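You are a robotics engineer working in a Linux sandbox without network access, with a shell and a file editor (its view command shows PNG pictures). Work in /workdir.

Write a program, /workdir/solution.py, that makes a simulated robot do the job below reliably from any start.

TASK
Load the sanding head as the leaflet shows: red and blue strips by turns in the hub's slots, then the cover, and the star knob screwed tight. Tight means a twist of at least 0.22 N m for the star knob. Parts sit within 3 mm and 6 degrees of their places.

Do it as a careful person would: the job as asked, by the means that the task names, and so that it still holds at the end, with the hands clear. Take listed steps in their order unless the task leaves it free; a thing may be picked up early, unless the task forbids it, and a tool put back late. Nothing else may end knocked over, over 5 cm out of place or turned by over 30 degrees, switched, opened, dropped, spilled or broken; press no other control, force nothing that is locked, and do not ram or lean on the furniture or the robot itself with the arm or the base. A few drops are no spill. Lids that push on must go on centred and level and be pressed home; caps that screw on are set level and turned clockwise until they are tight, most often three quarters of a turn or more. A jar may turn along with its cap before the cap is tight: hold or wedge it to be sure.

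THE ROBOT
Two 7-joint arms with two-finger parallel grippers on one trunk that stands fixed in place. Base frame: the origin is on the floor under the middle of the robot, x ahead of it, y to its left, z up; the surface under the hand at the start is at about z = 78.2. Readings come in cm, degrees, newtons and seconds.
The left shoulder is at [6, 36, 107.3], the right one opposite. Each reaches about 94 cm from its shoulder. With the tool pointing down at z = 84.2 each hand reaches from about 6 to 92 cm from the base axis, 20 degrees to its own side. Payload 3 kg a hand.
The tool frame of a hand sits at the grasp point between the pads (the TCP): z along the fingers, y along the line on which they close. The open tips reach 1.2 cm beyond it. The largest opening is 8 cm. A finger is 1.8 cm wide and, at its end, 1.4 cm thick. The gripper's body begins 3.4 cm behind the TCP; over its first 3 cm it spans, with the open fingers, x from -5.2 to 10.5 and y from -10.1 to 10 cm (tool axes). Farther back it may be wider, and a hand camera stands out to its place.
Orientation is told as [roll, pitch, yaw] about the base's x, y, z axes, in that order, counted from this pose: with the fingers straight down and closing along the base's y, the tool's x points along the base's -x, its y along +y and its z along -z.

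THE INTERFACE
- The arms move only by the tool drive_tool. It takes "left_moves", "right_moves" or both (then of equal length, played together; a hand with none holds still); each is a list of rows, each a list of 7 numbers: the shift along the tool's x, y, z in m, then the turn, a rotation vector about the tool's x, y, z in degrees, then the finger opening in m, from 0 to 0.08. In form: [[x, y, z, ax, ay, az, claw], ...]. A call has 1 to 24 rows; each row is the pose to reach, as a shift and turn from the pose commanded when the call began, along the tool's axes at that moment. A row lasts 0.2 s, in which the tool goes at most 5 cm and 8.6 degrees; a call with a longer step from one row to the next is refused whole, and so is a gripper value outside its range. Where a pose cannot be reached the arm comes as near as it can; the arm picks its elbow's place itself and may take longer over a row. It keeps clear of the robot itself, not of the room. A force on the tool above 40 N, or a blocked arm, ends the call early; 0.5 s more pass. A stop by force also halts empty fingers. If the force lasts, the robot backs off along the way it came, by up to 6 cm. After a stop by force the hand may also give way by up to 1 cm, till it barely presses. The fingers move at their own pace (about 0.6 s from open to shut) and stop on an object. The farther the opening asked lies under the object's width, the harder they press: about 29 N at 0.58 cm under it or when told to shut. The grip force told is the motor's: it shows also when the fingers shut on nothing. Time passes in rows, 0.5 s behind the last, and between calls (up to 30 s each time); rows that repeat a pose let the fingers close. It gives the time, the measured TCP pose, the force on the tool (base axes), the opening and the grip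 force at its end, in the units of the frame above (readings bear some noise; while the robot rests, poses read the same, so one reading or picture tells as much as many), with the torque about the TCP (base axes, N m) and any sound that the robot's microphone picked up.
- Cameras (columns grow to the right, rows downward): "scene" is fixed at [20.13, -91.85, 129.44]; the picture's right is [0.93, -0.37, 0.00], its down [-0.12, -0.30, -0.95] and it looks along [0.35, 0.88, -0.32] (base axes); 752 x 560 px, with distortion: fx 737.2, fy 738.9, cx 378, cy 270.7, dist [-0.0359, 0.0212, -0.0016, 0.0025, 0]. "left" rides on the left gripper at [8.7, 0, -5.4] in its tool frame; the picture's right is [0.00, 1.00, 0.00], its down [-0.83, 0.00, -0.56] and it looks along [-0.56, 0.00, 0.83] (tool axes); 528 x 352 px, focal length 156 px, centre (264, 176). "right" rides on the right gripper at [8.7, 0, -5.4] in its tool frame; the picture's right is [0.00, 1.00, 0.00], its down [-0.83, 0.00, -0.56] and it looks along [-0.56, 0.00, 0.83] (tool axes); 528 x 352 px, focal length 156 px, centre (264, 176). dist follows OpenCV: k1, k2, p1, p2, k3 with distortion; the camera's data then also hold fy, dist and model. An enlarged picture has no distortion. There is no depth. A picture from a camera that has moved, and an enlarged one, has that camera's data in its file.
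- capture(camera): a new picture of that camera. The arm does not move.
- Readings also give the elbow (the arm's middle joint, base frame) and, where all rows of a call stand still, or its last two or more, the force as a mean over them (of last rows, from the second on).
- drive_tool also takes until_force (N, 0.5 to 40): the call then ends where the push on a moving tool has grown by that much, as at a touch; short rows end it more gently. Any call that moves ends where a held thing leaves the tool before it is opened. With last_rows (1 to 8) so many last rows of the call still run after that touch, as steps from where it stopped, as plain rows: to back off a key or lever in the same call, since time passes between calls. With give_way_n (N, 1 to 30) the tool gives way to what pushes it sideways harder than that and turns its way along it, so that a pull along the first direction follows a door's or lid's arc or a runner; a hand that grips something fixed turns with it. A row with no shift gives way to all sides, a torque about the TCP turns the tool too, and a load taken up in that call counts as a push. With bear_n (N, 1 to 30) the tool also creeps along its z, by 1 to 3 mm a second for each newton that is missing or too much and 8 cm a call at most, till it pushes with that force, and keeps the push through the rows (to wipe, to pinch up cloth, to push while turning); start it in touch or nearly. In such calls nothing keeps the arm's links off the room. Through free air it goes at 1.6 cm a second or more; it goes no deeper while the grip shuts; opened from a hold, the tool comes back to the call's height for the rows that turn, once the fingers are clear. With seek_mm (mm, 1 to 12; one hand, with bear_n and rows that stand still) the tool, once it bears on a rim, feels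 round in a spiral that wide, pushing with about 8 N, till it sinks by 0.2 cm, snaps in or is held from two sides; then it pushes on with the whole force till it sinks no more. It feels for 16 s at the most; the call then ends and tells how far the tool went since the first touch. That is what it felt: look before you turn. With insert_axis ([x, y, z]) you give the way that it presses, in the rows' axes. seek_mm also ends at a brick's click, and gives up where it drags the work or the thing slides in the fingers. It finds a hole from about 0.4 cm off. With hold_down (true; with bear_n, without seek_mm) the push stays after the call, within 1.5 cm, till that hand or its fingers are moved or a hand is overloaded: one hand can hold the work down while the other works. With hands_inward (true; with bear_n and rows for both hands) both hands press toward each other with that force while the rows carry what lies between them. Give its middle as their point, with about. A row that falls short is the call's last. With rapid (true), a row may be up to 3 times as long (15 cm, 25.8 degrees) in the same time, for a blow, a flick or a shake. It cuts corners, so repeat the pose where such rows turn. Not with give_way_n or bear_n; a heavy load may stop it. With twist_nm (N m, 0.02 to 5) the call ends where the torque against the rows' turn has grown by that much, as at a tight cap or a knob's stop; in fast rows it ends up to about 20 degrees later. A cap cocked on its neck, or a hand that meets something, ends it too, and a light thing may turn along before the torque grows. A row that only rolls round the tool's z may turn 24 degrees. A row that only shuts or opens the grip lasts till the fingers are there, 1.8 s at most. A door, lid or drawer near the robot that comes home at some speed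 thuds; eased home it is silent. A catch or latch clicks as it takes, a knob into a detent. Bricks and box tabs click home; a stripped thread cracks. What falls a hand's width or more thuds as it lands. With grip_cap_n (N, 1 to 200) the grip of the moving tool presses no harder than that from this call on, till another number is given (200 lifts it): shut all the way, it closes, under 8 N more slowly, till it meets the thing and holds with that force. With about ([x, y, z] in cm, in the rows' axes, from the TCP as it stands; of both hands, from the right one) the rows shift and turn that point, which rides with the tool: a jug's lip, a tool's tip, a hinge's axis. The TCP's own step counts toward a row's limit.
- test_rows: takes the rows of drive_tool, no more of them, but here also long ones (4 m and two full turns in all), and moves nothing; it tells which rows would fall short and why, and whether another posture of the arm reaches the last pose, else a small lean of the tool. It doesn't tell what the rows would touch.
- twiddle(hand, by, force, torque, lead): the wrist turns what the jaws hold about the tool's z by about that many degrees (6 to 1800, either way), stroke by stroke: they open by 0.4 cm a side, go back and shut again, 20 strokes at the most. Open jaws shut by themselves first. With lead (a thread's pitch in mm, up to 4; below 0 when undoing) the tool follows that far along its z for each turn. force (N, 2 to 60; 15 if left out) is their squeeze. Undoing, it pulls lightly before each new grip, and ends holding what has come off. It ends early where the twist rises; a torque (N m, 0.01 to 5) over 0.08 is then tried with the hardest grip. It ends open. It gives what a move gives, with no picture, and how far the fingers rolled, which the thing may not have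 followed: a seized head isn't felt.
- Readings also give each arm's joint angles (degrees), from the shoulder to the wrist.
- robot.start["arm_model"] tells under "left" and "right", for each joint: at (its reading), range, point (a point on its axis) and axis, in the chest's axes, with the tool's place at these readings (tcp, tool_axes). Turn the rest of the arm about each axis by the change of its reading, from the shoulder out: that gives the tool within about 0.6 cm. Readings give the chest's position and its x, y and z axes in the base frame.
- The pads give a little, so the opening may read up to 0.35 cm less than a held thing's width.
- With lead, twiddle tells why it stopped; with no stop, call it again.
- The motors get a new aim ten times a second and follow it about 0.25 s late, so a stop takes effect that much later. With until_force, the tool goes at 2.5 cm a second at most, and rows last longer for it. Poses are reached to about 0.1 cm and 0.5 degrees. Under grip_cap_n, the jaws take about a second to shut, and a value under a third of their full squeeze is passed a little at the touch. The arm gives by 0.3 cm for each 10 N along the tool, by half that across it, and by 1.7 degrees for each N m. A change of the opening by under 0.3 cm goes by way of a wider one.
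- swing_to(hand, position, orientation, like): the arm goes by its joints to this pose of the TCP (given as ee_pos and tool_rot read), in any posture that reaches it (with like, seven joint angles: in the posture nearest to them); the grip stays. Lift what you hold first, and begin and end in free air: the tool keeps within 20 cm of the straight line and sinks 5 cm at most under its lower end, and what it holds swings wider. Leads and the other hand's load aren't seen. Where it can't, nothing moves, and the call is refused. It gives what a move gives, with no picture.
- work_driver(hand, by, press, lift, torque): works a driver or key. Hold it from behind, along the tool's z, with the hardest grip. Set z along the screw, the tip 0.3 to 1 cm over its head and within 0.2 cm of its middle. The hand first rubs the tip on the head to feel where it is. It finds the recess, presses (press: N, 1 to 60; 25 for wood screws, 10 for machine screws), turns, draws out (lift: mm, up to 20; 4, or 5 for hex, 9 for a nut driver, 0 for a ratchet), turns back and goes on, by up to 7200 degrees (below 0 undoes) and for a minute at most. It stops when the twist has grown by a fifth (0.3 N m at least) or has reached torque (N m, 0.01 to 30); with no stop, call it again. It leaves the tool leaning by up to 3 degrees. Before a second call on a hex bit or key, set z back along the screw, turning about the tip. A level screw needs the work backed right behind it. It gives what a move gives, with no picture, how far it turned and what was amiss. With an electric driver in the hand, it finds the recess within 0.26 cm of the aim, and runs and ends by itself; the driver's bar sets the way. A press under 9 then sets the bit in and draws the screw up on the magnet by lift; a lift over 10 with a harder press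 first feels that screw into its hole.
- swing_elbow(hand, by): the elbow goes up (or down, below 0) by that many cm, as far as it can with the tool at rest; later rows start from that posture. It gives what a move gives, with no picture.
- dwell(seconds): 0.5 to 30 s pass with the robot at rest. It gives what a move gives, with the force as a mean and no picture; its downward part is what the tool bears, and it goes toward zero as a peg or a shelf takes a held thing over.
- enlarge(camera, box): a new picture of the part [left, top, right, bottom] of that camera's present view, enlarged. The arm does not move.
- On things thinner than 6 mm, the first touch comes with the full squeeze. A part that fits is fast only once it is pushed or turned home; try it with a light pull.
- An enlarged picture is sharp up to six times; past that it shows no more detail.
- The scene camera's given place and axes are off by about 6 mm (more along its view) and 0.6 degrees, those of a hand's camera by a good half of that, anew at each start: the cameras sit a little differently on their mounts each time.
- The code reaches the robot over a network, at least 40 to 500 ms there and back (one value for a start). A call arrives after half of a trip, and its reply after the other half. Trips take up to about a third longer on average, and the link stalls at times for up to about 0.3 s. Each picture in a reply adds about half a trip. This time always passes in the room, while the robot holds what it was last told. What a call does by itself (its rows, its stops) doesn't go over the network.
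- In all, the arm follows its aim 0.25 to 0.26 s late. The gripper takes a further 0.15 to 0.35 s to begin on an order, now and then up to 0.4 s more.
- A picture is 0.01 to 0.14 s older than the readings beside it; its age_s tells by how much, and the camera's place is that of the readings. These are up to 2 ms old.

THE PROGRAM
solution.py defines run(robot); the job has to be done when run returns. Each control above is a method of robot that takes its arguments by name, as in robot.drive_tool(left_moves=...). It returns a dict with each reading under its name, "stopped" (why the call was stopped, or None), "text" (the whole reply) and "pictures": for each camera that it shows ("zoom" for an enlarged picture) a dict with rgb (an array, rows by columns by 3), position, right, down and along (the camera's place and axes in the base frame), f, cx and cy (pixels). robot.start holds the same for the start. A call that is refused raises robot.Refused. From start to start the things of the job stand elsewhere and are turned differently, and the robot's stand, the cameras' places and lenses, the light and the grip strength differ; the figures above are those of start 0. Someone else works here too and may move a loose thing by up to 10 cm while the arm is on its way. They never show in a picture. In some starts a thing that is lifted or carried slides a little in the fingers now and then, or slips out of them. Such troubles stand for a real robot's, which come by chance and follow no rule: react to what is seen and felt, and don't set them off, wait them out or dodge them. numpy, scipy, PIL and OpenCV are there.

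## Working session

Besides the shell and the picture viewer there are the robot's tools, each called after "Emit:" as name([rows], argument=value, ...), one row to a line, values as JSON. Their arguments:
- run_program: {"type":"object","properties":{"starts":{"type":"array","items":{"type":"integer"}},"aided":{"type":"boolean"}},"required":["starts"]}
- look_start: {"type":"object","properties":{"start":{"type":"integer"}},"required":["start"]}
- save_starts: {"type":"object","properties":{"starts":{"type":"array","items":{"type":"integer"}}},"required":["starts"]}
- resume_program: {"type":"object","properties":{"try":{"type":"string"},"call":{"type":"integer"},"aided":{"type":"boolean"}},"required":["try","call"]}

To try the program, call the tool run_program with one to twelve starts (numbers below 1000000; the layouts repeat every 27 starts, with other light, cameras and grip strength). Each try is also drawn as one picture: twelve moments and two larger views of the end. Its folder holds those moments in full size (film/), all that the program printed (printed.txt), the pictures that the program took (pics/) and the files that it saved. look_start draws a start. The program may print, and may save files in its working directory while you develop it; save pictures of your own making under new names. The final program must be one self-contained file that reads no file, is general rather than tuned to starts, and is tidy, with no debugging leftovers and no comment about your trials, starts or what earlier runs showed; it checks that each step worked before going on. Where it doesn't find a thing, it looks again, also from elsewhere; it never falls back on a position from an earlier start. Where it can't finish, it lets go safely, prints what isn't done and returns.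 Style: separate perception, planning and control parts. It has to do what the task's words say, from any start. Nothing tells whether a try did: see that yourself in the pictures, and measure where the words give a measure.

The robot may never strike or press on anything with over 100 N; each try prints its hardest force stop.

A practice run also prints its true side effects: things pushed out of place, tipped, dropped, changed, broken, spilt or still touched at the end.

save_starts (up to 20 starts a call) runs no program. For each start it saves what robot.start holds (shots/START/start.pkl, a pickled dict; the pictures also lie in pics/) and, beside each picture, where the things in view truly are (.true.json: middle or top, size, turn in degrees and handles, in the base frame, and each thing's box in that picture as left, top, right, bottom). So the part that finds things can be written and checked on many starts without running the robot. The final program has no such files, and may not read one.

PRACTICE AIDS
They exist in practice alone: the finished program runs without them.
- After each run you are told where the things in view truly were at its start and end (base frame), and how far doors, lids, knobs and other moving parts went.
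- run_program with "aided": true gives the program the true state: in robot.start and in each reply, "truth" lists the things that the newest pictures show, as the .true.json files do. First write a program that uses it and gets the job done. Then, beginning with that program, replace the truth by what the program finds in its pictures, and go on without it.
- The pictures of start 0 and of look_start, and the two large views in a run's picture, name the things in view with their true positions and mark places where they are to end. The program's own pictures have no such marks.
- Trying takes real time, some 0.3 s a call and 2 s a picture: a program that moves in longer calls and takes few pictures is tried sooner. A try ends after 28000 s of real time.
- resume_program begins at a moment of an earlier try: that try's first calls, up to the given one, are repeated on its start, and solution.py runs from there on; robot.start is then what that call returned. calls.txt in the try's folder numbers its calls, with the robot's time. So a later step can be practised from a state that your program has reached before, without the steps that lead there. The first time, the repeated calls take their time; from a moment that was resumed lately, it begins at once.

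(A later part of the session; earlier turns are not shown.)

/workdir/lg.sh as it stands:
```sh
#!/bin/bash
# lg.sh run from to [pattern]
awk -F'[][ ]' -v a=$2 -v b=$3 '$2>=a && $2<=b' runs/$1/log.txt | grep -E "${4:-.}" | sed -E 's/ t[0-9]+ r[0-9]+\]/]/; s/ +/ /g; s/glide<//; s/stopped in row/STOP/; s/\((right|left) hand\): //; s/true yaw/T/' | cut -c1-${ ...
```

Emit:
run_program(starts=[94,95,96,97,98,99,108,110], aided=true)

```text
start 94: the program ran to its end; ended at 1271 s after 519 calls; force stops 0; side effects: none; picture: runs/036_start94/film.png
truly, at the start (base frame, cm): red sanding strip middle [58.4, 14.4, 81.6], turned -92.0 degrees; blue sanding strip middle [63.0, 14.2, 81.6], turned -92.0 degrees; red sanding strip middle [72.2, 13.9, 81.6], turned -92.0 degrees; blue sanding strip middle [67.6, 14.1, 81.6], turned -92.0 degrees; red sanding strip middle [61.6, -15.5, 81.6], turned -84.0 degrees; blue sanding strip middle [76.8, 13.7, 81.6], turned -92.0 degrees; red sanding strip middle [66.2, -15.1, 81.6], turned -84.0 degrees; blue sanding strip middle [57.1, -15.9, 81.6], turned -84.0 degrees; red sanding strip middle [70.8, -14.6, 81.6], turned -84.0 degrees; blue sanding strip middle [75.4, -14.2, 81.6], turned -84.0 degrees; hub cover middle [61.3, 25.3, 79.9], turned 139.0 degrees; star knob middle [64.1, -32.2, 79.7], turned -163.0 degrees; rough wooden holder middle [63.5, 42.0, 81.4], turned -160.0 degrees; parts board middle [67.8, 18.6, 79.3], turned -92.0 degrees; parts board middle [66.6, -19.5, 79.3], turned -84.0 degrees; slotted hub middle [67.5, 0.0, 83.8], turned -90.0 degrees
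truly, at the end (base frame, cm): red sanding strip middle [64.4, 4.3, 84.2], turned 126.0 degrees; blue sanding strip middle [72.5, 1.6, 84.2], turned 18.0 degrees; red sanding strip middle [70.6, 4.2, 84.2], turned 54.0 degrees; blue sanding strip middle [62.4, 1.7, 84.2], turned 162.0 degrees; red sanding strip middle [62.4, -1.6, 84.2], turned -162.0 degrees; blue sanding strip middle [67.5, 5.3, 84.2], turned 90.0 degrees; red sanding strip middle [67.4, -5.3, 84.2], turned -90.0 degrees; blue sanding strip middle [64.3, -4.3, 84.2], turned -126.0 degrees; red sanding strip middle [72.5, -1.7, 84.2], turned -18.0 degrees; blue sanding strip middle [70.5, -4.3, 84.2], turned -54.0 degrees; hub cover middle [67.4, -0.1, 87.6], turned 116.0 degrees; star knob middle [67.4, 0.0, 89.7], turned 130.0 degrees; rough wooden holder middle [63.5, 42.0, 81.4], turned -160.0 degrees; speed dial middle [68.9, -46.8, 80.7], turned to 90.0 degrees (shut 0.0, open 180.0); rough wooden holder middle [70.0, 59.0, 81.4], turned -110.0 degrees; rough wooden holder middle [72.0, 44.0, 81.4], turned -162.0 degrees
truly, parts that move: grinder switch slides from 0 (shut) to 12 (open) mm: -0 at the start, -0 to -0 on the way, -0 at the end; speed dial turns from 0 (shut) to 180 (open) degrees: 90 at the start, 90 to 90 on the way, 90 at the end; sanding pad turns from 0 (shut) to 360 (open) degrees: -0 at the start, -0 to -0 on the way, -0 at the end
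[119] DROP red strip [62.73  7.38 90.26]
[124] Setback: the red strip slipped out of the fingers.
[154] DROP red strip [63.02  7.4  90.29]
[159] Setback: the red strip slipped out of the fingers.
[263] Setback: the blue strip is not where it was.
[284] Setback: the blue strip is not where it was.
[337] Setback: the cover is not where it was.
[383] DROP star knob [ 64.66 -20.75  92.21]
[388] Setback: the star knob slipped out of the fingers.
[519] Done: all parts are home, and the star knob is tightened to 0.66 N m.
[519] calls 519 robot s 1270.4 real s 1778 cpu 144 MB 323

start 95: the program ran to its end; ended at 1281 s after 503 calls; force stops 0; side effects: none; picture: runs/036_start95/film.png
truly, at the start (base frame, cm): red sanding strip middle [67.0, 25.9, 81.6], turned -91.0 degrees; blue sanding strip middle [71.6, 25.8, 81.6], turned -91.0 degrees; red sanding strip middle [80.8, 25.6, 81.6], turned -91.0 degrees; blue sanding strip middle [76.2, 25.7, 81.6], turned -91.0 degrees; red sanding strip middle [69.9, -5.5, 81.6], turned -90.0 degrees; blue sanding strip middle [85.4, 25.5, 81.6], turned -91.0 degrees; red sanding strip middle [74.5, -5.5, 81.6], turned -90.0 degrees; blue sanding strip middle [65.3, -5.5, 81.6], turned -90.0 degrees; red sanding strip middle [79.1, -5.5, 81.6], turned -90.0 degrees; blue sanding strip middle [83.7, -5.5, 81.6], turned -90.0 degrees; hub cover middle [79.1, 35.9, 79.9], turned 22.0 degrees; star knob middle [81.7, -24.7, 79.5], turned -88.0 degrees; parts board middle [74.5, -10.0, 79.3], turned -90.0 degrees; parts board middle [76.3, 30.2, 79.3], turned -91.0 degrees; rough wooden holder middle [68.5, 52.0, 81.4], turned -160.0 degrees; slotted hub middle [72.5, 10.0, 83.8], turned -90.0 degrees
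truly, at the end (base frame, cm): red sanding strip middle [69.2, 14.5, 84.2], turned 125.0 degrees; blue sanding strip middle [67.2, 11.9, 84.2], turned 161.0 degrees; red sanding strip middle [75.4, 14.3, 84.2], turned 53.0 degrees; blue sanding strip middle [77.3, 11.6, 84.2], turned 17.0 degrees; red sanding strip middle [77.2, 8.4, 84.2], turned -19.0 degrees; blue sanding strip middle [72.3, 15.4, 84.2], turned 89.0 degrees; red sanding strip middle [67.1, 8.6, 84.2], turned -163.0 degrees; blue sanding strip middle [69.0, 5.9, 84.2], turned -127.0 degrees; red sanding strip middle [72.1, 4.8, 84.2], turned -91.0 degrees; blue sanding strip middle [75.3, 5.8, 84.2], turned -55.0 degrees; hub cover middle [72.2, 10.2, 87.6], turned 6.0 degrees; star knob middle [72.2, 10.1, 89.7], turned 146.0 degrees; rough wooden holder middle [68.5, 52.0, 81.4], turned -160.0 degrees; speed dial middle [73.9, -36.8, 80.7], turned to 90.0 degrees (shut 0.0, open 180.0); rough wooden holder middle [77.0, 54.0, 81.4], turned -162.0 degrees; rough wooden holder middle [75.0, 69.0, 81.4], turned -110.0 degrees
truly, parts that move: grinder switch slides from 0 (shut) to 12 (open) mm: -0 at the start, -0 to -0 on the way, -0 at the end; speed dial turns from 0 (shut) to 180 (open) degrees: 90 at the start, 90 to 90 on the way, 90 at the end; sanding pad turns from 0 (shut) to 360 (open) degrees: -0 at the start, -0 to -0 on the way, -0 at the end
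[122] DROP red strip [73.79  2.55 90.13]
[127] Setback: the red strip slipped out of the fingers.
[226] DROP blue strip [82.63 -3.58 90.24]
[231] Setback: the blue strip slipped out of the fingers.
[272] Setback: the left arm fell short by 0.3 cm and 38 degrees.
[275] Setback: the left arm fell short by 10.1 cm and 130 degrees.
[345] DROP cover [78.94 35.79 85.36]
[350] Setback: the cover slipped out of the fingers.
[503] Done: all parts are home, and the star knob is tightened to 0.66 N m.
[503] calls 503 robot s 1281.1 real s 1801 cpu 117 MB 319

start 96: the program ran to its end; ended at 1095 s after 464 calls; force stops 0; side effects: none; picture: runs/036_start96/film.png
truly, at the start (base frame, cm): red sanding strip middle [61.6, 10.0, 81.6], turned -82.0 degrees; blue sanding strip middle [66.2, 10.6, 81.6], turned -82.0 degrees; red sanding strip middle [75.3, 11.9, 81.6], turned -82.0 degrees; blue sanding strip middle [70.8, 11.2, 81.6], turned -82.0 degrees; red sanding strip middle [63.7, -21.0, 81.6], turned -97.0 degrees; blue sanding strip middle [79.9, 12.5, 81.6], turned -82.0 degrees; red sanding strip middle [68.2, -21.5, 81.6], turned -97.0 degrees; blue sanding strip middle [59.1, -20.4, 81.6], turned -97.0 degrees; red sanding strip middle [72.8, -22.1, 81.6], turned -97.0 degrees; blue sanding strip middle [77.4, -22.7, 81.6], turned -97.0 degrees; hub cover middle [67.6, 23.4, 79.9], turned 22.0 degrees; star knob middle [63.1, -28.9, 80.4], turned -115.0 degrees; parts board middle [70.2, 15.7, 79.3], turned -82.0 degrees; rough wooden holder middle [63.5, 37.0, 81.4], turned -160.0 degrees; slotted hub middle [67.5, -5.0, 83.8], turned -90.0 degrees; rough wooden holder middle [72.0, 39.0, 81.4], turned -162.0 degrees
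truly, at the end (base frame, cm): red sanding strip middle [62.4, -6.2, 84.2], turned -163.0 degrees; blue sanding strip middle [62.5, -2.9, 84.2], turned 161.0 degrees; red sanding strip middle [70.7, -0.5, 84.2], turned 53.0 degrees; blue sanding strip middle [64.3, -8.9, 84.2], turned -127.0 degrees; red sanding strip middle [64.5, -0.3, 84.2], turned 125.0 degrees; blue sanding strip middle [72.6, -3.2, 84.2], turned 17.0 degrees; red sanding strip middle [67.4, -10.0, 84.2], turned -91.0 degrees; blue sanding strip middle [70.5, -9.0, 84.2], turned -55.0 degrees; red sanding strip middle [72.5, -6.4, 84.2], turned -19.0 degrees; blue sanding strip middle [67.6, 0.6, 84.2], turned 89.0 degrees; hub cover middle [67.6, -4.6, 87.6], turned 3.0 degrees; star knob middle [67.5, -4.7, 89.7], turned -139.0 degrees; rough wooden holder middle [63.5, 37.0, 81.4], turned -160.0 degrees; speed dial middle [68.9, -51.8, 80.7], turned to 90.0 degrees (shut 0.0, open 180.0); rough wooden holder middle [70.0, 54.0, 81.4], turned -110.0 degrees; hand brush middle [67.0, 73.0, 82.1], turned -82.0 degrees
truly, parts that move: grinder switch slides from 0 (shut) to 12 (open) mm: -0 at the start, -0 to -0 on the way, -0 at the end; speed dial turns from 0 (shut) to 180 (open) degrees: 90 at the start, 90 to 90 on the way, 90 at the end
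[62] DROP red strip [ 63.11 -13.71  90.32]
[67] Setback: the red strip slipped out of the fingers.
[151] DROP red strip [75.42 11.77 90.23]
[156] Setback: the red strip slipped out of the fingers.
[235] Setback: the blue strip slipped out of the fingers.
[285] Setback: the left arm fell short by 16.7 cm and 1 degrees.
[286] Setback: the left arm fell short by 16.2 cm and 78 degrees.
[331] DROP cover [67.27 -5.04 91.37]
[336] Setback: the cover slipped out of the fingers.
[464] Done: all parts are home, and the star knob is tightened to 0.62 N m.
[464] calls 464 robot s 1095.1 real s 1574 cpu 126 MB 320

start 97: the program ran to its end; ended at 1366 s after 499 calls; force stops 0; side effects: none; picture: runs/036_start97/film.png
truly, at the start (base frame, cm): red sanding strip middle [70.5, 7.1, 81.6], turned -92.0 degrees; blue sanding strip middle [75.1, 6.9, 81.6], turned -92.0 degrees; red sanding strip middle [84.3, 6.5, 81.6], turned -92.0 degrees; blue sanding strip middle [79.7, 6.7, 81.6], turned -92.0 degrees; red sanding strip middle [71.6, -24.9, 81.6], turned -93.0 degrees; blue sanding strip middle [88.9, 6.3, 81.6], turned -92.0 degrees; red sanding strip middle [76.2, -25.1, 81.6], turned -93.0 degrees; blue sanding strip middle [67.0, -24.6, 81.6], turned -93.0 degrees; red sanding strip middle [80.8, -25.3, 81.6], turned -93.0 degrees; blue sanding strip middle [85.4, -25.5, 81.6], turned -93.0 degrees; hub cover middle [82.6, 15.8, 79.9], turned 154.0 degrees; star knob middle [68.6, -39.5, 80.4], turned 132.0 degrees; rough wooden holder middle [73.5, 32.0, 81.4], turned -160.0 degrees; rough wooden holder middle [82.0, 34.0, 81.4], turned -162.0 degrees; parts board middle [79.9, 11.2, 79.3], turned -92.0 degrees; rough wooden holder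 middle [90.5, 36.5, 81.4], turned -157.0 degrees
truly, at the end (base frame, cm): red sanding strip middle [80.9, -5.6, 84.2], turned 53.0 degrees; blue sanding strip middle [72.7, -8.1, 84.2], turned 161.0 degrees; red sanding strip middle [72.7, -11.4, 84.2], turned -163.0 degrees; blue sanding strip middle [82.8, -8.3, 84.2], turned 17.0 degrees; red sanding strip middle [74.7, -5.5, 84.2], turned 125.0 degrees; blue sanding strip middle [80.8, -14.1, 84.2], turned -55.0 degrees; red sanding strip middle [77.7, -15.1, 84.2], turned -91.0 degrees; blue sanding strip middle [74.6, -14.1, 84.2], turned -127.0 degrees; red sanding strip middle [82.8, -11.5, 84.2], turned -19.0 degrees; blue sanding strip middle [77.9, -4.5, 84.2], turned 89.0 degrees; hub cover middle [77.8, -9.8, 87.6], turned 79.0 degrees; star knob middle [77.8, -9.8, 89.7], turned 39.0 degrees; rough wooden holder middle [73.5, 32.0, 81.4], turned -160.0 degrees; hand brush middle [77.0, 68.0, 82.1], turned -82.0 degrees; rough wooden holder middle [80.0, 49.0, 81.4], turned -110.0 degrees
truly, parts that move: grinder switch slides from 0 (shut) to 12 (open) mm: -0 at the start, -0 to -0 on the way, -0 at the end; speed dial turns from 0 (shut) to 180 (open) degrees: 90 at the start, 90 to 90 on the way, 90 at the end; sanding pad turns from 0 (shut) to 360 (open) degrees: -0 at the start, -0 to -0 on the way, -0 at the end
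[96] DROP red strip [70.29  7.26 90.23]
[101] Setback: the red strip slipped out of the fingers.
[180] DROP red strip [ 81.3  -20.74  90.25]
[185] Setback: the red strip slipped out of the fingers.
[379] DROP star knob [ 70.81 -31.83  91.58]
[384] Setback: the star knob slipped out of the fingers.
[499] Done: all parts are home, and the star knob is tightened to 0.62 N m.
[499] calls 499 robot s 1366.0 real s 1972 cpu 174 MB 313

start 98: the program ran to its end; ended at 1034 s after 439 calls; force stops 0; side effects: none; picture: runs/036_start98/film.png
truly, at the start (base frame, cm): red sanding strip middle [63.8, 10.3, 81.6], turned -92.0 degrees; blue sanding strip middle [68.4, 10.1, 81.6], turned -92.0 degrees; red sanding strip middle [77.6, 9.8, 81.6], turned -92.0 degrees; blue sanding strip middle [73.0, 10.0, 81.6], turned -92.0 degrees; red sanding strip middle [67.3, -21.9, 81.6], turned -80.0 degrees; blue sanding strip middle [82.2, 9.7, 81.6], turned -92.0 degrees; red sanding strip middle [71.8, -21.0, 81.6], turned -80.0 degrees; blue sanding strip middle [62.7, -22.7, 81.6], turned -80.0 degrees; red sanding strip middle [76.3, -20.2, 81.6], turned -80.0 degrees; blue sanding strip middle [80.9, -19.4, 81.6], turned -80.0 degrees; hub cover middle [69.9, 20.6, 79.9], turned -154.0 degrees; star knob middle [76.7, -38.7, 80.0], turned -169.0 degrees; rough wooden holder middle [68.5, 37.0, 81.4], turned -160.0 degrees; parts board middle [73.2, 14.5, 79.3], turned -92.0 degrees; parts board middle [72.6, -25.5, 79.3], turned -80.0 degrees; rough wooden holder middle [77.0, 39.0, 81.4], turned -162.0 degrees
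truly, at the end (base frame, cm): red sanding strip middle [69.4, -0.7, 84.2], turned 126.0 degrees; blue sanding strip middle [67.5, -3.3, 84.2], turned 162.0 degrees; red sanding strip middle [75.6, -0.8, 84.2], turned 54.0 degrees; blue sanding strip middle [77.5, -3.4, 84.2], turned 18.0 degrees; red sanding strip middle [67.4, -6.6, 84.2], turned -162.0 degrees; blue sanding strip middle [72.5, 0.3, 84.2], turned 90.0 degrees; red sanding strip middle [72.5, -10.3, 84.2], turned -90.0 degrees; blue sanding strip middle [69.3, -9.3, 84.2], turned -126.0 degrees; red sanding strip middle [77.5, -6.7, 84.2], turned -18.0 degrees; blue sanding strip middle [75.6, -9.3, 84.2], turned -54.0 degrees; hub cover middle [72.5, -5.1, 87.6], turned 174.0 degrees; star knob middle [72.5, -5.0, 89.7], turned -83.0 degrees; rough wooden holder middle [68.5, 37.0, 81.4], turned -160.0 degrees; speed dial middle [73.9, -51.8, 80.7], turned to 90.0 degrees (shut 0.0, open 180.0); rough wooden holder middle [75.0, 54.0, 81.4], turned -110.0 degrees; hand brush middle [72.0, 73.0, 82.1], turned -82.0 degrees
truly, parts that move: speed dial turns from 0 (shut) to 180 (open) degrees: 90 at the start, 90 to 90 on the way, 90 at the end; grinder switch slides from 0 (shut) to 12 (open) mm: -0 at the start, -0 to -0 on the way, -0 at the end; sanding pad turns from 0 (shut) to 360 (open) degrees: -0 at the start, -0 to -0 on the way, -0 at the end
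[63] DROP red strip [ 67.33 -12.36  90.31]
[68] Setback: the red strip slipped out of the fingers.
[164] DROP blue strip [68.54 -0.87 90.26]
[169] Setback: the blue strip slipped out of the fingers.
[270] Setback: the cover is not where it was.
[316] DROP star knob [52.14 -8.2  80.77]
[321] Setback: the star knob slipped out of the fingers.
[439] Done: all parts are home, and the star knob is tightened to 0.72 N m.
[439] calls 439 robot s 1034.2 real s 1497 cpu 116 MB 317

start 99: the program ran to its end; ended at 1045 s after 415 calls; force stops 0; side effects: none; picture: runs/036_start99/film.png
truly, at the start (base frame, cm): red sanding strip middle [63.0, 25.0, 81.6], turned -86.0 degrees; blue sanding strip middle [67.6, 25.2, 81.6], turned -86.0 degrees; red sanding strip middle [76.8, 25.8, 81.6], turned -86.0 degrees; blue sanding strip middle [72.2, 25.5, 81.6], turned -86.0 degrees; red sanding strip middle [61.5, -8.1, 81.6], turned -87.0 degrees; blue sanding strip middle [81.4, 26.1, 81.6], turned -86.0 degrees; red sanding strip middle [66.1, -7.8, 81.6], turned -87.0 degrees; blue sanding strip middle [56.9, -8.4, 81.6], turned -87.0 degrees; red sanding strip middle [70.7, -7.6, 81.6], turned -87.0 degrees; blue sanding strip middle [75.3, -7.3, 81.6], turned -87.0 degrees; hub cover middle [73.6, 37.3, 79.9], turned -96.0 degrees; star knob middle [60.3, -14.7, 80.4], turned 32.0 degrees; parts board middle [66.4, -12.3, 79.3], turned -87.0 degrees; grinder switch middle [79.8, -34.6, 85.0], slid to -0.0 (shut 0.0, open 1.2); angle grinder middle [76.4, -33.8, 81.6], turned -4.0 degrees; rough wooden holder middle [87.5, -13.1, 84.1], turned -82.0 degrees
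truly, at the end (base frame, cm): red sanding strip middle [71.1, 13.9, 84.2], turned 51.0 degrees; blue sanding strip middle [62.8, 11.6, 84.2], turned 159.0 degrees; red sanding strip middle [64.9, 14.2, 84.2], turned 123.0 degrees; blue sanding strip middle [72.9, 11.2, 84.2], turned 15.0 degrees; red sanding strip middle [62.7, 8.3, 84.2], turned -165.0 degrees; blue sanding strip middle [68.0, 15.0, 84.2], turned 87.0 degrees; red sanding strip middle [72.7, 7.9, 84.2], turned -21.0 degrees; blue sanding strip middle [64.5, 5.6, 84.2], turned -129.0 degrees; red sanding strip middle [67.6, 4.5, 84.2], turned -93.0 degrees; blue sanding strip middle [70.7, 5.3, 84.2], turned -57.0 degrees; hub cover middle [67.9, 9.8, 87.6], turned -113.0 degrees; star knob middle [67.8, 9.8, 89.7], turned 11.0 degrees; rough wooden holder middle [63.5, 52.0, 81.4], turned -160.0 degrees; speed dial middle [68.9, -36.8, 80.7], turned to 90.0 degrees (shut 0.0, open 180.0); rough wooden holder middle [72.0, 54.0, 81.4], turned -162.0 degrees; rough wooden holder middle [70.0, 69.0, 81.4], turned -110.0 degrees
truly, parts that move: grinder switch slides from 0 (shut) to 12 (open) mm: -0 at the start, -0 to -0 on the way, -0 at the end; speed dial turns from 0 (shut) to 180 (open) degrees: 90 at the start, 90 to 90 on the way, 90 at the end
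[112] DROP red strip [67.96 -3.36 90.35]
[117] Setback: the red strip slipped out of the fingers.
[192] DROP blue strip [72.2  22.97 90.07]
[197] Setback: the blue strip slipped out of the fingers.
[310] DROP star knob [67.52  9.73 91.62]
[315] Setback: the star knob slipped out of the fingers.
[415] Done: all parts are home, and the star knob is tightened to 0.65 N m.
[415] calls 415 robot s 1045.1 real s 1498 cpu 111 MB 318

start 108: the program ran to its end; ended at 1312 s after 567 calls; force stops 0; side effects: none; picture: runs/036_start108/film.png
truly, at the start (base frame, cm): red sanding strip middle [60.3, 25.6, 81.6], turned -90.0 degrees; blue sanding strip middle [64.9, 25.6, 81.6], turned -90.0 degrees; red sanding strip middle [74.1, 25.5, 81.6], turned -90.0 degrees; blue sanding strip middle [69.5, 25.5, 81.6], turned -90.0 degrees; red sanding strip middle [62.6, -5.6, 81.6], turned -105.0 degrees; blue sanding strip middle [78.7, 25.5, 81.6], turned -90.0 degrees; red sanding strip middle [67.0, -6.8, 81.6], turned -105.0 degrees; blue sanding strip middle [58.1, -4.4, 81.6], turned -105.0 degrees; red sanding strip middle [71.5, -7.9, 81.6], turned -105.0 degrees; blue sanding strip middle [75.9, -9.1, 81.6], turned -105.0 degrees; hub cover middle [64.5, 36.3, 79.9], turned -173.0 degrees; star knob middle [58.3, -16.8, 80.4], turned -147.0 degrees; rough wooden holder middle [63.5, 52.0, 81.4], turned -160.0 degrees; parts board middle [69.5, 30.0, 79.3], turned -90.0 degrees; parts board middle [65.9, -11.1, 79.3], turned -105.0 degrees; rough wooden holder middle [72.0, 54.0, 81.4], turned -162.0 degrees
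truly, at the end (base frame, cm): red sanding strip middle [70.6, 14.3, 84.2], turned 54.0 degrees; blue sanding strip middle [67.5, 15.3, 84.2], turned 90.0 degrees; red sanding strip middle [64.4, 14.3, 84.2], turned 126.0 degrees; blue sanding strip middle [72.6, 11.6, 84.2], turned 18.0 degrees; red sanding strip middle [62.4, 8.4, 84.2], turned -162.0 degrees; blue sanding strip middle [62.5, 11.7, 84.2], turned 162.0 degrees; red sanding strip middle [72.6, 8.4, 84.3], turned -16.0 degrees; blue sanding strip middle [64.3, 5.8, 84.2], turned -126.0 degrees; red sanding strip middle [67.5, 4.7, 84.2], turned -90.0 degrees; blue sanding strip middle [70.6, 5.7, 84.2], turned -54.0 degrees; hub cover middle [67.5, 10.1, 87.6], turned 156.0 degrees; star knob middle [67.5, 10.0, 89.7], turned 172.0 degrees; rough wooden holder middle [63.5, 52.0, 81.4], turned -160.0 degrees; rough wooden holder middle [72.0, 54.0, 81.4], turned -162.0 degrees; speed dial middle [68.9, -36.8, 80.7], turned to 90.0 degrees (shut 0.0, open 180.0); rough wooden holder middle [70.0, 69.0, 81.4], turned -110.0 degrees
truly, parts that move: grinder switch slides from 0 (shut) to 12 (open) mm: -0 at the start, -0 to -0 on the way, -0 at the end; speed dial turns from 0 (shut) to 180 (open) degrees: 90 at the start, 90 to 90 on the way, 90 at the end
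[117] DROP red strip [68.19  2.21 90.2 ]
[122] Setback: the red strip slipped out of the fingers.
[226] DROP blue strip [62.69 13.42 90.26]
[231] Setback: the blue strip slipped out of the fingers.
[443] DROP star knob [ 58.17 -16.45  85.7 ]
[448] Setback: the star knob slipped out of the fingers.
[567] Done: all parts are home, and the star knob is tightened to 0.66 N m.
[567] calls 567 robot s 1312.2 real s 1948 cpu 140 MB 318

start 110: the program ran to its end; ended at 1049 s after 449 calls; force stops 0; side effects: none; picture: runs/036_start110/film.png
truly, at the start (base frame, cm): red sanding strip middle [62.0, 15.3, 81.6], turned -84.0 degrees; blue sanding strip middle [66.5, 15.8, 81.6], turned -84.0 degrees; red sanding strip middle [75.7, 16.8, 81.6], turned -84.0 degrees; blue sanding strip middle [71.1, 16.3, 81.6], turned -84.0 degrees; red sanding strip middle [63.1, -16.2, 81.6], turned -101.0 degrees; blue sanding strip middle [80.3, 17.3, 81.6], turned -84.0 degrees; red sanding strip middle [67.6, -17.1, 81.6], turned -101.0 degrees; blue sanding strip middle [58.6, -15.3, 81.6], turned -101.0 degrees; red sanding strip middle [72.1, -18.1, 81.6], turned -101.0 degrees; blue sanding strip middle [76.6, -19.0, 81.6], turned -101.0 degrees; hub cover middle [63.1, 24.1, 79.9], turned -103.0 degrees; star knob middle [62.7, -24.0, 80.4], turned 49.0 degrees; parts board middle [66.7, -21.6, 79.3], turned -101.0 degrees; rough wooden holder middle [63.5, 42.0, 81.4], turned -160.0 degrees; parts board middle [70.6, 20.8, 79.3], turned -84.0 degrees; grinder switch middle [79.8, -44.6, 85.0], slid to -0.0 (shut 0.0, open 1.2)
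truly, at the end (base frame, cm): red sanding strip middle [62.4, -1.6, 84.2], turned -162.0 degrees; blue sanding strip middle [64.3, -4.3, 84.2], turned -126.0 degrees; red sanding strip middle [64.4, 4.3, 84.2], turned 126.0 degrees; blue sanding strip middle [72.5, 1.6, 84.2], turned 18.0 degrees; red sanding strip middle [72.5, -1.6, 84.2], turned -18.0 degrees; blue sanding strip middle [67.5, 5.3, 84.2], turned 90.0 degrees; red sanding strip middle [67.4, -5.3, 84.2], turned -90.0 degrees; blue sanding strip middle [62.4, 1.7, 84.2], turned 162.0 degrees; red sanding strip middle [70.6, 4.3, 84.2], turned 54.0 degrees; blue sanding strip middle [70.5, -4.3, 84.2], turned -54.0 degrees; hub cover middle [67.4, 0.1, 87.6], turned -118.0 degrees; star knob middle [67.4, 0.0, 89.7], turned 36.0 degrees; rough wooden holder middle [63.5, 42.0, 81.4], turned -160.0 degrees; speed dial middle [68.9, -46.8, 80.7], turned to 90.0 degrees (shut 0.0, open 180.0); rough wooden holder middle [70.0, 59.0, 81.4], turned -110.0 degrees; rough wooden holder middle [72.0, 44.0, 81.4], turned -162.0 degrees
truly, parts that move: grinder switch slides from 0 (shut) to 12 (open) mm: -0 at the start, -0 to -0 on the way, -0 at the end; speed dial turns from 0 (shut) to 180 (open) degrees: 90 at the start, 90 to 90 on the way, 90 at the end
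[91] DROP red strip [70.65  4.14 90.19]
[96] Setback: the red strip slipped out of the fingers.
[162] DROP blue strip [64.28 -4.36 90.2 ]
[167] Setback: the blue strip slipped out of the fingers.
[225] Setback: the blue strip slipped out of the fingers.
[313] DROP cover [67.59 -0.01 91.37]
[318] Setback: the cover slipped out of the fingers.
[449] Done: all parts are home, and the star knob is tightened to 0.81 N m.
[449] calls 449 robot s 1049.3 real s 1453 cpu 130 MB 314
```

```bash
cd /workdir && f() { W=190 ./lg.sh "$@" | grep -v 'check_seat\|recognise' | sed -E 's/ F \[[^]]*\] M \[[^]]*\]//'; }; f 036_start95 255 280; echo; f 036_start96 268 290
```

```text
[255] travel<put r 24 [50.74, -0.08, 82.52] e w 5.1 q7 58 elb 130 
[256] travel<put r 2 [50.59, 0.09, 80.43] e w 5.1 q7 59 elb 130 
[257] #80 track_load blue [52.44 0.17 79.51] yaw 89.0 tilt 90.2 (0.99 0.92 1.00) moved 0.08 1.2 | err [0.04 0.07 0.01] T 89.0 tilt 90
[258] insert<put r 2 [50.61, -0.04, 79.95] e w 5.1 q7 59 elb 129 
[259] feel<lower<insert r 6 [50.69, -0.12, 79.62] e w 5.1 q7 59 elb 129 STOP 6 the force on the to 
[260] open_to<let_go<transfer r 1 [50.69, -0.12, 79.62] e w 6.1 q7 59 elb 129 
[261] withdraw<let_go r 5 [50.79, -0.34, 84.08] e w 6.1 q7 55 elb 131 
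[261] PLAN #81 left w5.2 c5.0 blue [52.46 0. 78.65] yaw 90.0 tilt 90.0 -> 1 lean 50/40 spare 23.2/9.5 roll -32/-150 1s
[262] travel<park r 24 [41.9, -49.72, 104.13] e w 6.1 q7 11 elb 139 
[263] travel<park r 2 [41.95, -50.01, 104.14] e w 6.1 q7 11 elb 140 
[264] travel<transfer l 24 [50.03, 2.9, 104.13] e w 6.13 q7 -121 elb 114 
[265] travel<transfer l 12 [50.36, -0.13, 84.52] e w 6.13 q7 -186 elb 107 
[266] #82 sight blue [52.52 -0.1 78.65] yaw 89.7 tilt 90.0 (0.99 0.97 0.94) moved 0.12 2.2 | err [ 0.02 -0. 0.05] T 90.0 tilt 90
[267] feel<close_on<pick l 18 [50.41, -0.06, 79.84] e w 6.13 q7 -189 elb 103 STOP 18 the force on the to 
[268] open_to<close_on<pick l 1 [50.4, -0.07, 79.84] e w 5.1 q7 -189 elb 103 
[269] rise<pick l 3 [50.32, 0.2, 82.26] e w 5.1 q7 -189 elb 105 
[270] travel<put l 24 [50.38, -0.13, 84.38] e w 5.1 q7 -209 elb 100 SHORT 
[271] travel<put l 24 [50.2, -0.29, 84.9] e w 5.1 q7 -208 elb 100 
[272] travel<put l 24 [50.23, -0.26, 84.87] e w 5.1 q7 -208 elb 100 SHORT 
[272] >>> Setback: the left arm fell short by 0.3 cm and 38 degrees.
[273] feel<set_down<put_back l 24 [50.06, -0.08, 81.09] e w 5.1 q7 -209 elb 99 STOP 15 the force on the to 
[274] open_to<let_go<set_down l 1 [50.19, -0.04, 81.26] e w 6.06 q7 -209 elb 99 
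[275] withdraw<let_go l 5 [49.43, -1.86, 85.31] e w 6.11 q7 -208 elb 105 
[275] >>> Setback: the left arm fell short by 10.1 cm and 130 degrees.
[276] untangle<park<engage l 3 [49.59, -1.85, 88.37] e w 6.11 q7 -209 elb 108 
[277] untangle<park<engage l 3 [49.57, -1.99, 91.32] e w 6.11 q7 -208 elb 110 
[278] untangle<park<engage l 3 [49.53, -1.86, 94.17] e w 6.11 q7 -207 elb 111 
[279] untangle<park<engage l 3 [49.63, -1.81, 97.21] e w 6.11 q7 -207 elb 112 
[280] untangle<park<engage l 3 [49.65, -1.86, 100.32] e w 6.11 q7 -206 elb 113 

[268] travel<transfer r 24 [45.84, -16.71, 104.41] e w 6.08 q7 16 elb 139 
[269] travel<transfer r 24 [47.5, -1.97, 84.46] e w 6.08 q7 42 elb 133 
[270] #81 sight blue [47.86 0. 78.66] yaw -0.0 tilt 89.9 (0.99 0.94 0.95) moved 0.33 2.0 | err [0.06 0.1 0.06] T 0.0 tilt 90
[271] feel<close_on<pick r 18 [47.92, -1.91, 79.8] e w 6.08 q7 40 elb 130 STOP 17 the force on the t 
[272] open_to<close_on<pick r 1 [47.87, -1.88, 79.85] e w 5.1 q7 40 elb 130 
[273] rise<pick r 4 [47.96, -1.85, 82.23] e w 5.1 q7 43 elb 131 
[274] travel<put r 24 [53.01, -4.29, 92.93] e w 5.1 q7 -21 elb 136 
[275] travel<put r 24 [62.64, -8.72, 92.95] e w 5.1 q7 -122 elb 126 
[276] travel<put r 7 [65.51, -10.06, 92.18] e w 5.1 q7 -150 elb 120 
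[277] #82 track_load blue [64.48 -9.35 90.29] yaw -123.9 tilt 0.8 (0.93 0.89 0.94) moved 0.15 0.3 | err [-0.02 0.05 -0.01] T -123.0 tilt 179
[278] insert<put r 2 [65.32, -9.96, 91.32] e w 5.1 q7 -151 elb 120 
[279] feel<lower<insert r 12 [65.53, -9.98, 89.25] e w 5.1 q7 -152 elb 118 STOP 11 the force on the t 
[280] open_to<let_go<transfer r 1 [65.66, -9.99, 89.22] e w 6.11 q7 -151 elb 118 
[281] withdraw<let_go r 5 [65.57, -9.93, 93.77] e w 6.11 q7 -150 elb 120 
[282] PLAN #84 left w0.7 c0.0 blue [79.93 12.45 81.52] yaw -82.7 tilt 0.2 -> 3 lean 5/5 spare 3.7/4.5 roll 24/-98 1s
[283] travel<park r 22 [42.04, -50.23, 104.23] e w 6.11 q7 -137 elb 132 
[284] travel<transfer l 24 [77.85, 13.88, 104.21] e w 1.74 q7 -45 elb 122 
[285] travel<transfer l 8 [79.24, 12.6, 104.25] e w 1.74 q7 -44 elb 116 SHORT 
[285] >>> Setback: the left arm fell short by 16.7 cm and 1 degrees.
[285] PLAN #85 left w5.2 c3.0 blue [79.93 12.45 81.52] yaw -82.7 tilt 0.2 -> 5 lean 0/0 spare 3.2/9.9 roll -70/103 0s
[286] travel<transfer l 24 [79.27, 13.0, 104.29] e w 6.17 q7 -32 elb 116 SHORT 
[286] >>> Setback: the left arm fell short by 16.2 cm and 78 degrees.
[286] PLAN #86 right w5.2 c3.0 blue [ 77.4 -22.7 81.56] yaw -97.9 tilt 0.2 -> 5 lean 15/15 spare 12.6/4.5 roll 72/-111 0s
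[287] untangle<park<engage l 0 [42.0, 50.06, 104.23] e w 6.17 q7 21 elb 139 
[288] travel<transfer r 24 [77.48, -22.76, 104.31] e w 6.11 q7 -9 elb 120 
[289] travel<transfer r 6 [77.3, -22.85, 88.03] e w 6.11 q7 -16 elb 114 
[290] #87 sight blue [ 77.22 -22.56 81.59] yaw -97.0 tilt 0.1 (1.00 0.90 0.99) moved 0.24 0.9 | err [ 0.02 0.04 -0.01] T -97.0 tilt 0
```

```bash
cd /workdir && grep -c 'fell short' runs/0{21,27,29,32,33,36}_*/log.txt | grep -v ':0'; grep -h 'travel.*SHORT' runs/0{21,27,29,32,33,36}_*/log.txt | wc -l;  f() { W=190 ./lg.sh "$@" | grep -v 'check_seat\|recognise' | sed -E 's/ F \[[^]]*\] M \[[^]]*\]//'; }; f 036_start96 200 268 ' l [0-9]+ ' | tail -4; f 036_start95 200 262 ' l [0-9]+ ' | tail -4
```

```text
runs/032_start102/log.txt:1
runs/033_start88/log.txt:18
runs/036_start95/log.txt:2
runs/036_start96/log.txt:2
22
[264] open_to<let_go<transfer l 1 [46.5, -0.05, 79.68] e w 5.83 q7 25 elb 131 
[265] withdraw<let_go l 5 [46.35, -0.05, 84.1] e w 5.83 q7 28 elb 133 
[266] travel<park l 24 [41.97, 49.98, 104.32] e w 5.83 q7 42 elb 135 
[267] travel<park l 2 [42.11, 49.97, 104.22] e w 5.83 q7 42 elb 134 
[215] open_to<let_go<transfer l 1 [72.21, 15.36, 88.44] e w 6.09 q7 -185 elb 122 
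[216] withdraw<let_go l 5 [72.1, 15.39, 92.87] e w 6.13 q7 -184 elb 124 
[218] travel<park l 24 [42.06, 49.82, 104.25] e w 6.13 q7 -136 elb 133 
[219] travel<park l 2 [42.01, 50.01, 104.09] e w 6.13 q7 -136 elb 133 
```

```bash
cd /workdir && ls && cat build.sh && grep -n "def park" -A32 src/e_job.py
```

```text
bias.py
build.sh
cal0.py
cal1.py
cal2.py
col0.py
dev.py
drop.py
ed.py
fit0.py
fits.py
fix14.pkl
fix17.pkl
fix2.pkl
fix2b.pkl
fix3.pkl
hook.py
lay.py
lg.sh
lib0.py
lint.py
m.png
m2.png
m3.png
mc.py
mont.py
nopic.py
p1.txt
p2.txt
pics
res.py
resume.py
runs
shots
sol.py
solution.py
src
src_v1
src_v2
src_v3
st0.py
start0
summ.py
t1.py
t10.py
t11.py
t12.py
t13.py
t14.py
t15.py
t16.py
t17.py
t18.py
t2.py
t3.py
t4.py
t5.py
t5a.txt
t5b.txt
t6.py
t7.py
t8.py
t9.py
truth.py
tune.py
x1.py
x2.py
x3.py
x4.py
x5.py
x6.py
x7.py
#!/bin/bash
cd /workdir; cat src/[a-e]_*.py > sol.py; cp sol.py solution.py; for f in "$@"; do cat $f >> solution.py; done
python lint.py
31:    def park(self, arm):
32-        if arm.tangled:
33-            arm.untangle(parking_pose(arm.side))
34-        if gap(arm.pose, parking_pose(arm.side))[0] > 2:
35-            arm.travel(parking_pose(arm.side, arm.pose), self.bench.obstacles())
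36-            if arm.elbow[2] < SHOULDERS[arm.side][2] + 24:
37-                arm.raise_elbow()
38-
39-    def engage(self, side):
40-        """The arm on this side, with the other one out of its way."""
41-        self.busy_side = side
42-        for arm in self.arms.values():
43-            if arm.side != side or arm.tangled:
44-                self.park(arm)
45-        return self.arms[side]
46-
47-    def sides(self, first=None):
48-        return sorted(SIDES, key=lambda side: side != (first or self.busy_side))
49-
50-    # ---- Finding things --------------------------------------------------------
51-
52-    def close_views(self, side, point, radius):
53-        arm, obstacles = self.engage(side), self.bench.obstacles()
54-        poses = viewpoints(side, point, obstacles)
55-        for pose in poses[::-1] if roll_of(side, arm.pose) > 0 else poses:
56-            arm.travel(pose, obstacles, FULL_OPENING)
57-            yield arm.look(round_about(point, radius))
58-
59-    def wide_views(self, middle, sides):
60-        views, obstacles = [], self.bench.obstacles()
61-        for side in sides:
62-            arm = self.engage(side)
63-            for pose in survey_poses(side, middle):
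```

```bash
cd /workdir && df -h . && du -sh * 2>/dev/null | sort -h | tail -8
```

```text
Filesystem      Size  Used Avail Use% Mounted on
/dev/vda        252G   13G   69G  15% /
112K	src_v2
112K	src_v3
276K	m.png
1.2M	m3.png
1.2M	start0
1.5M	m2.png
93M	shots
11G	runs
```

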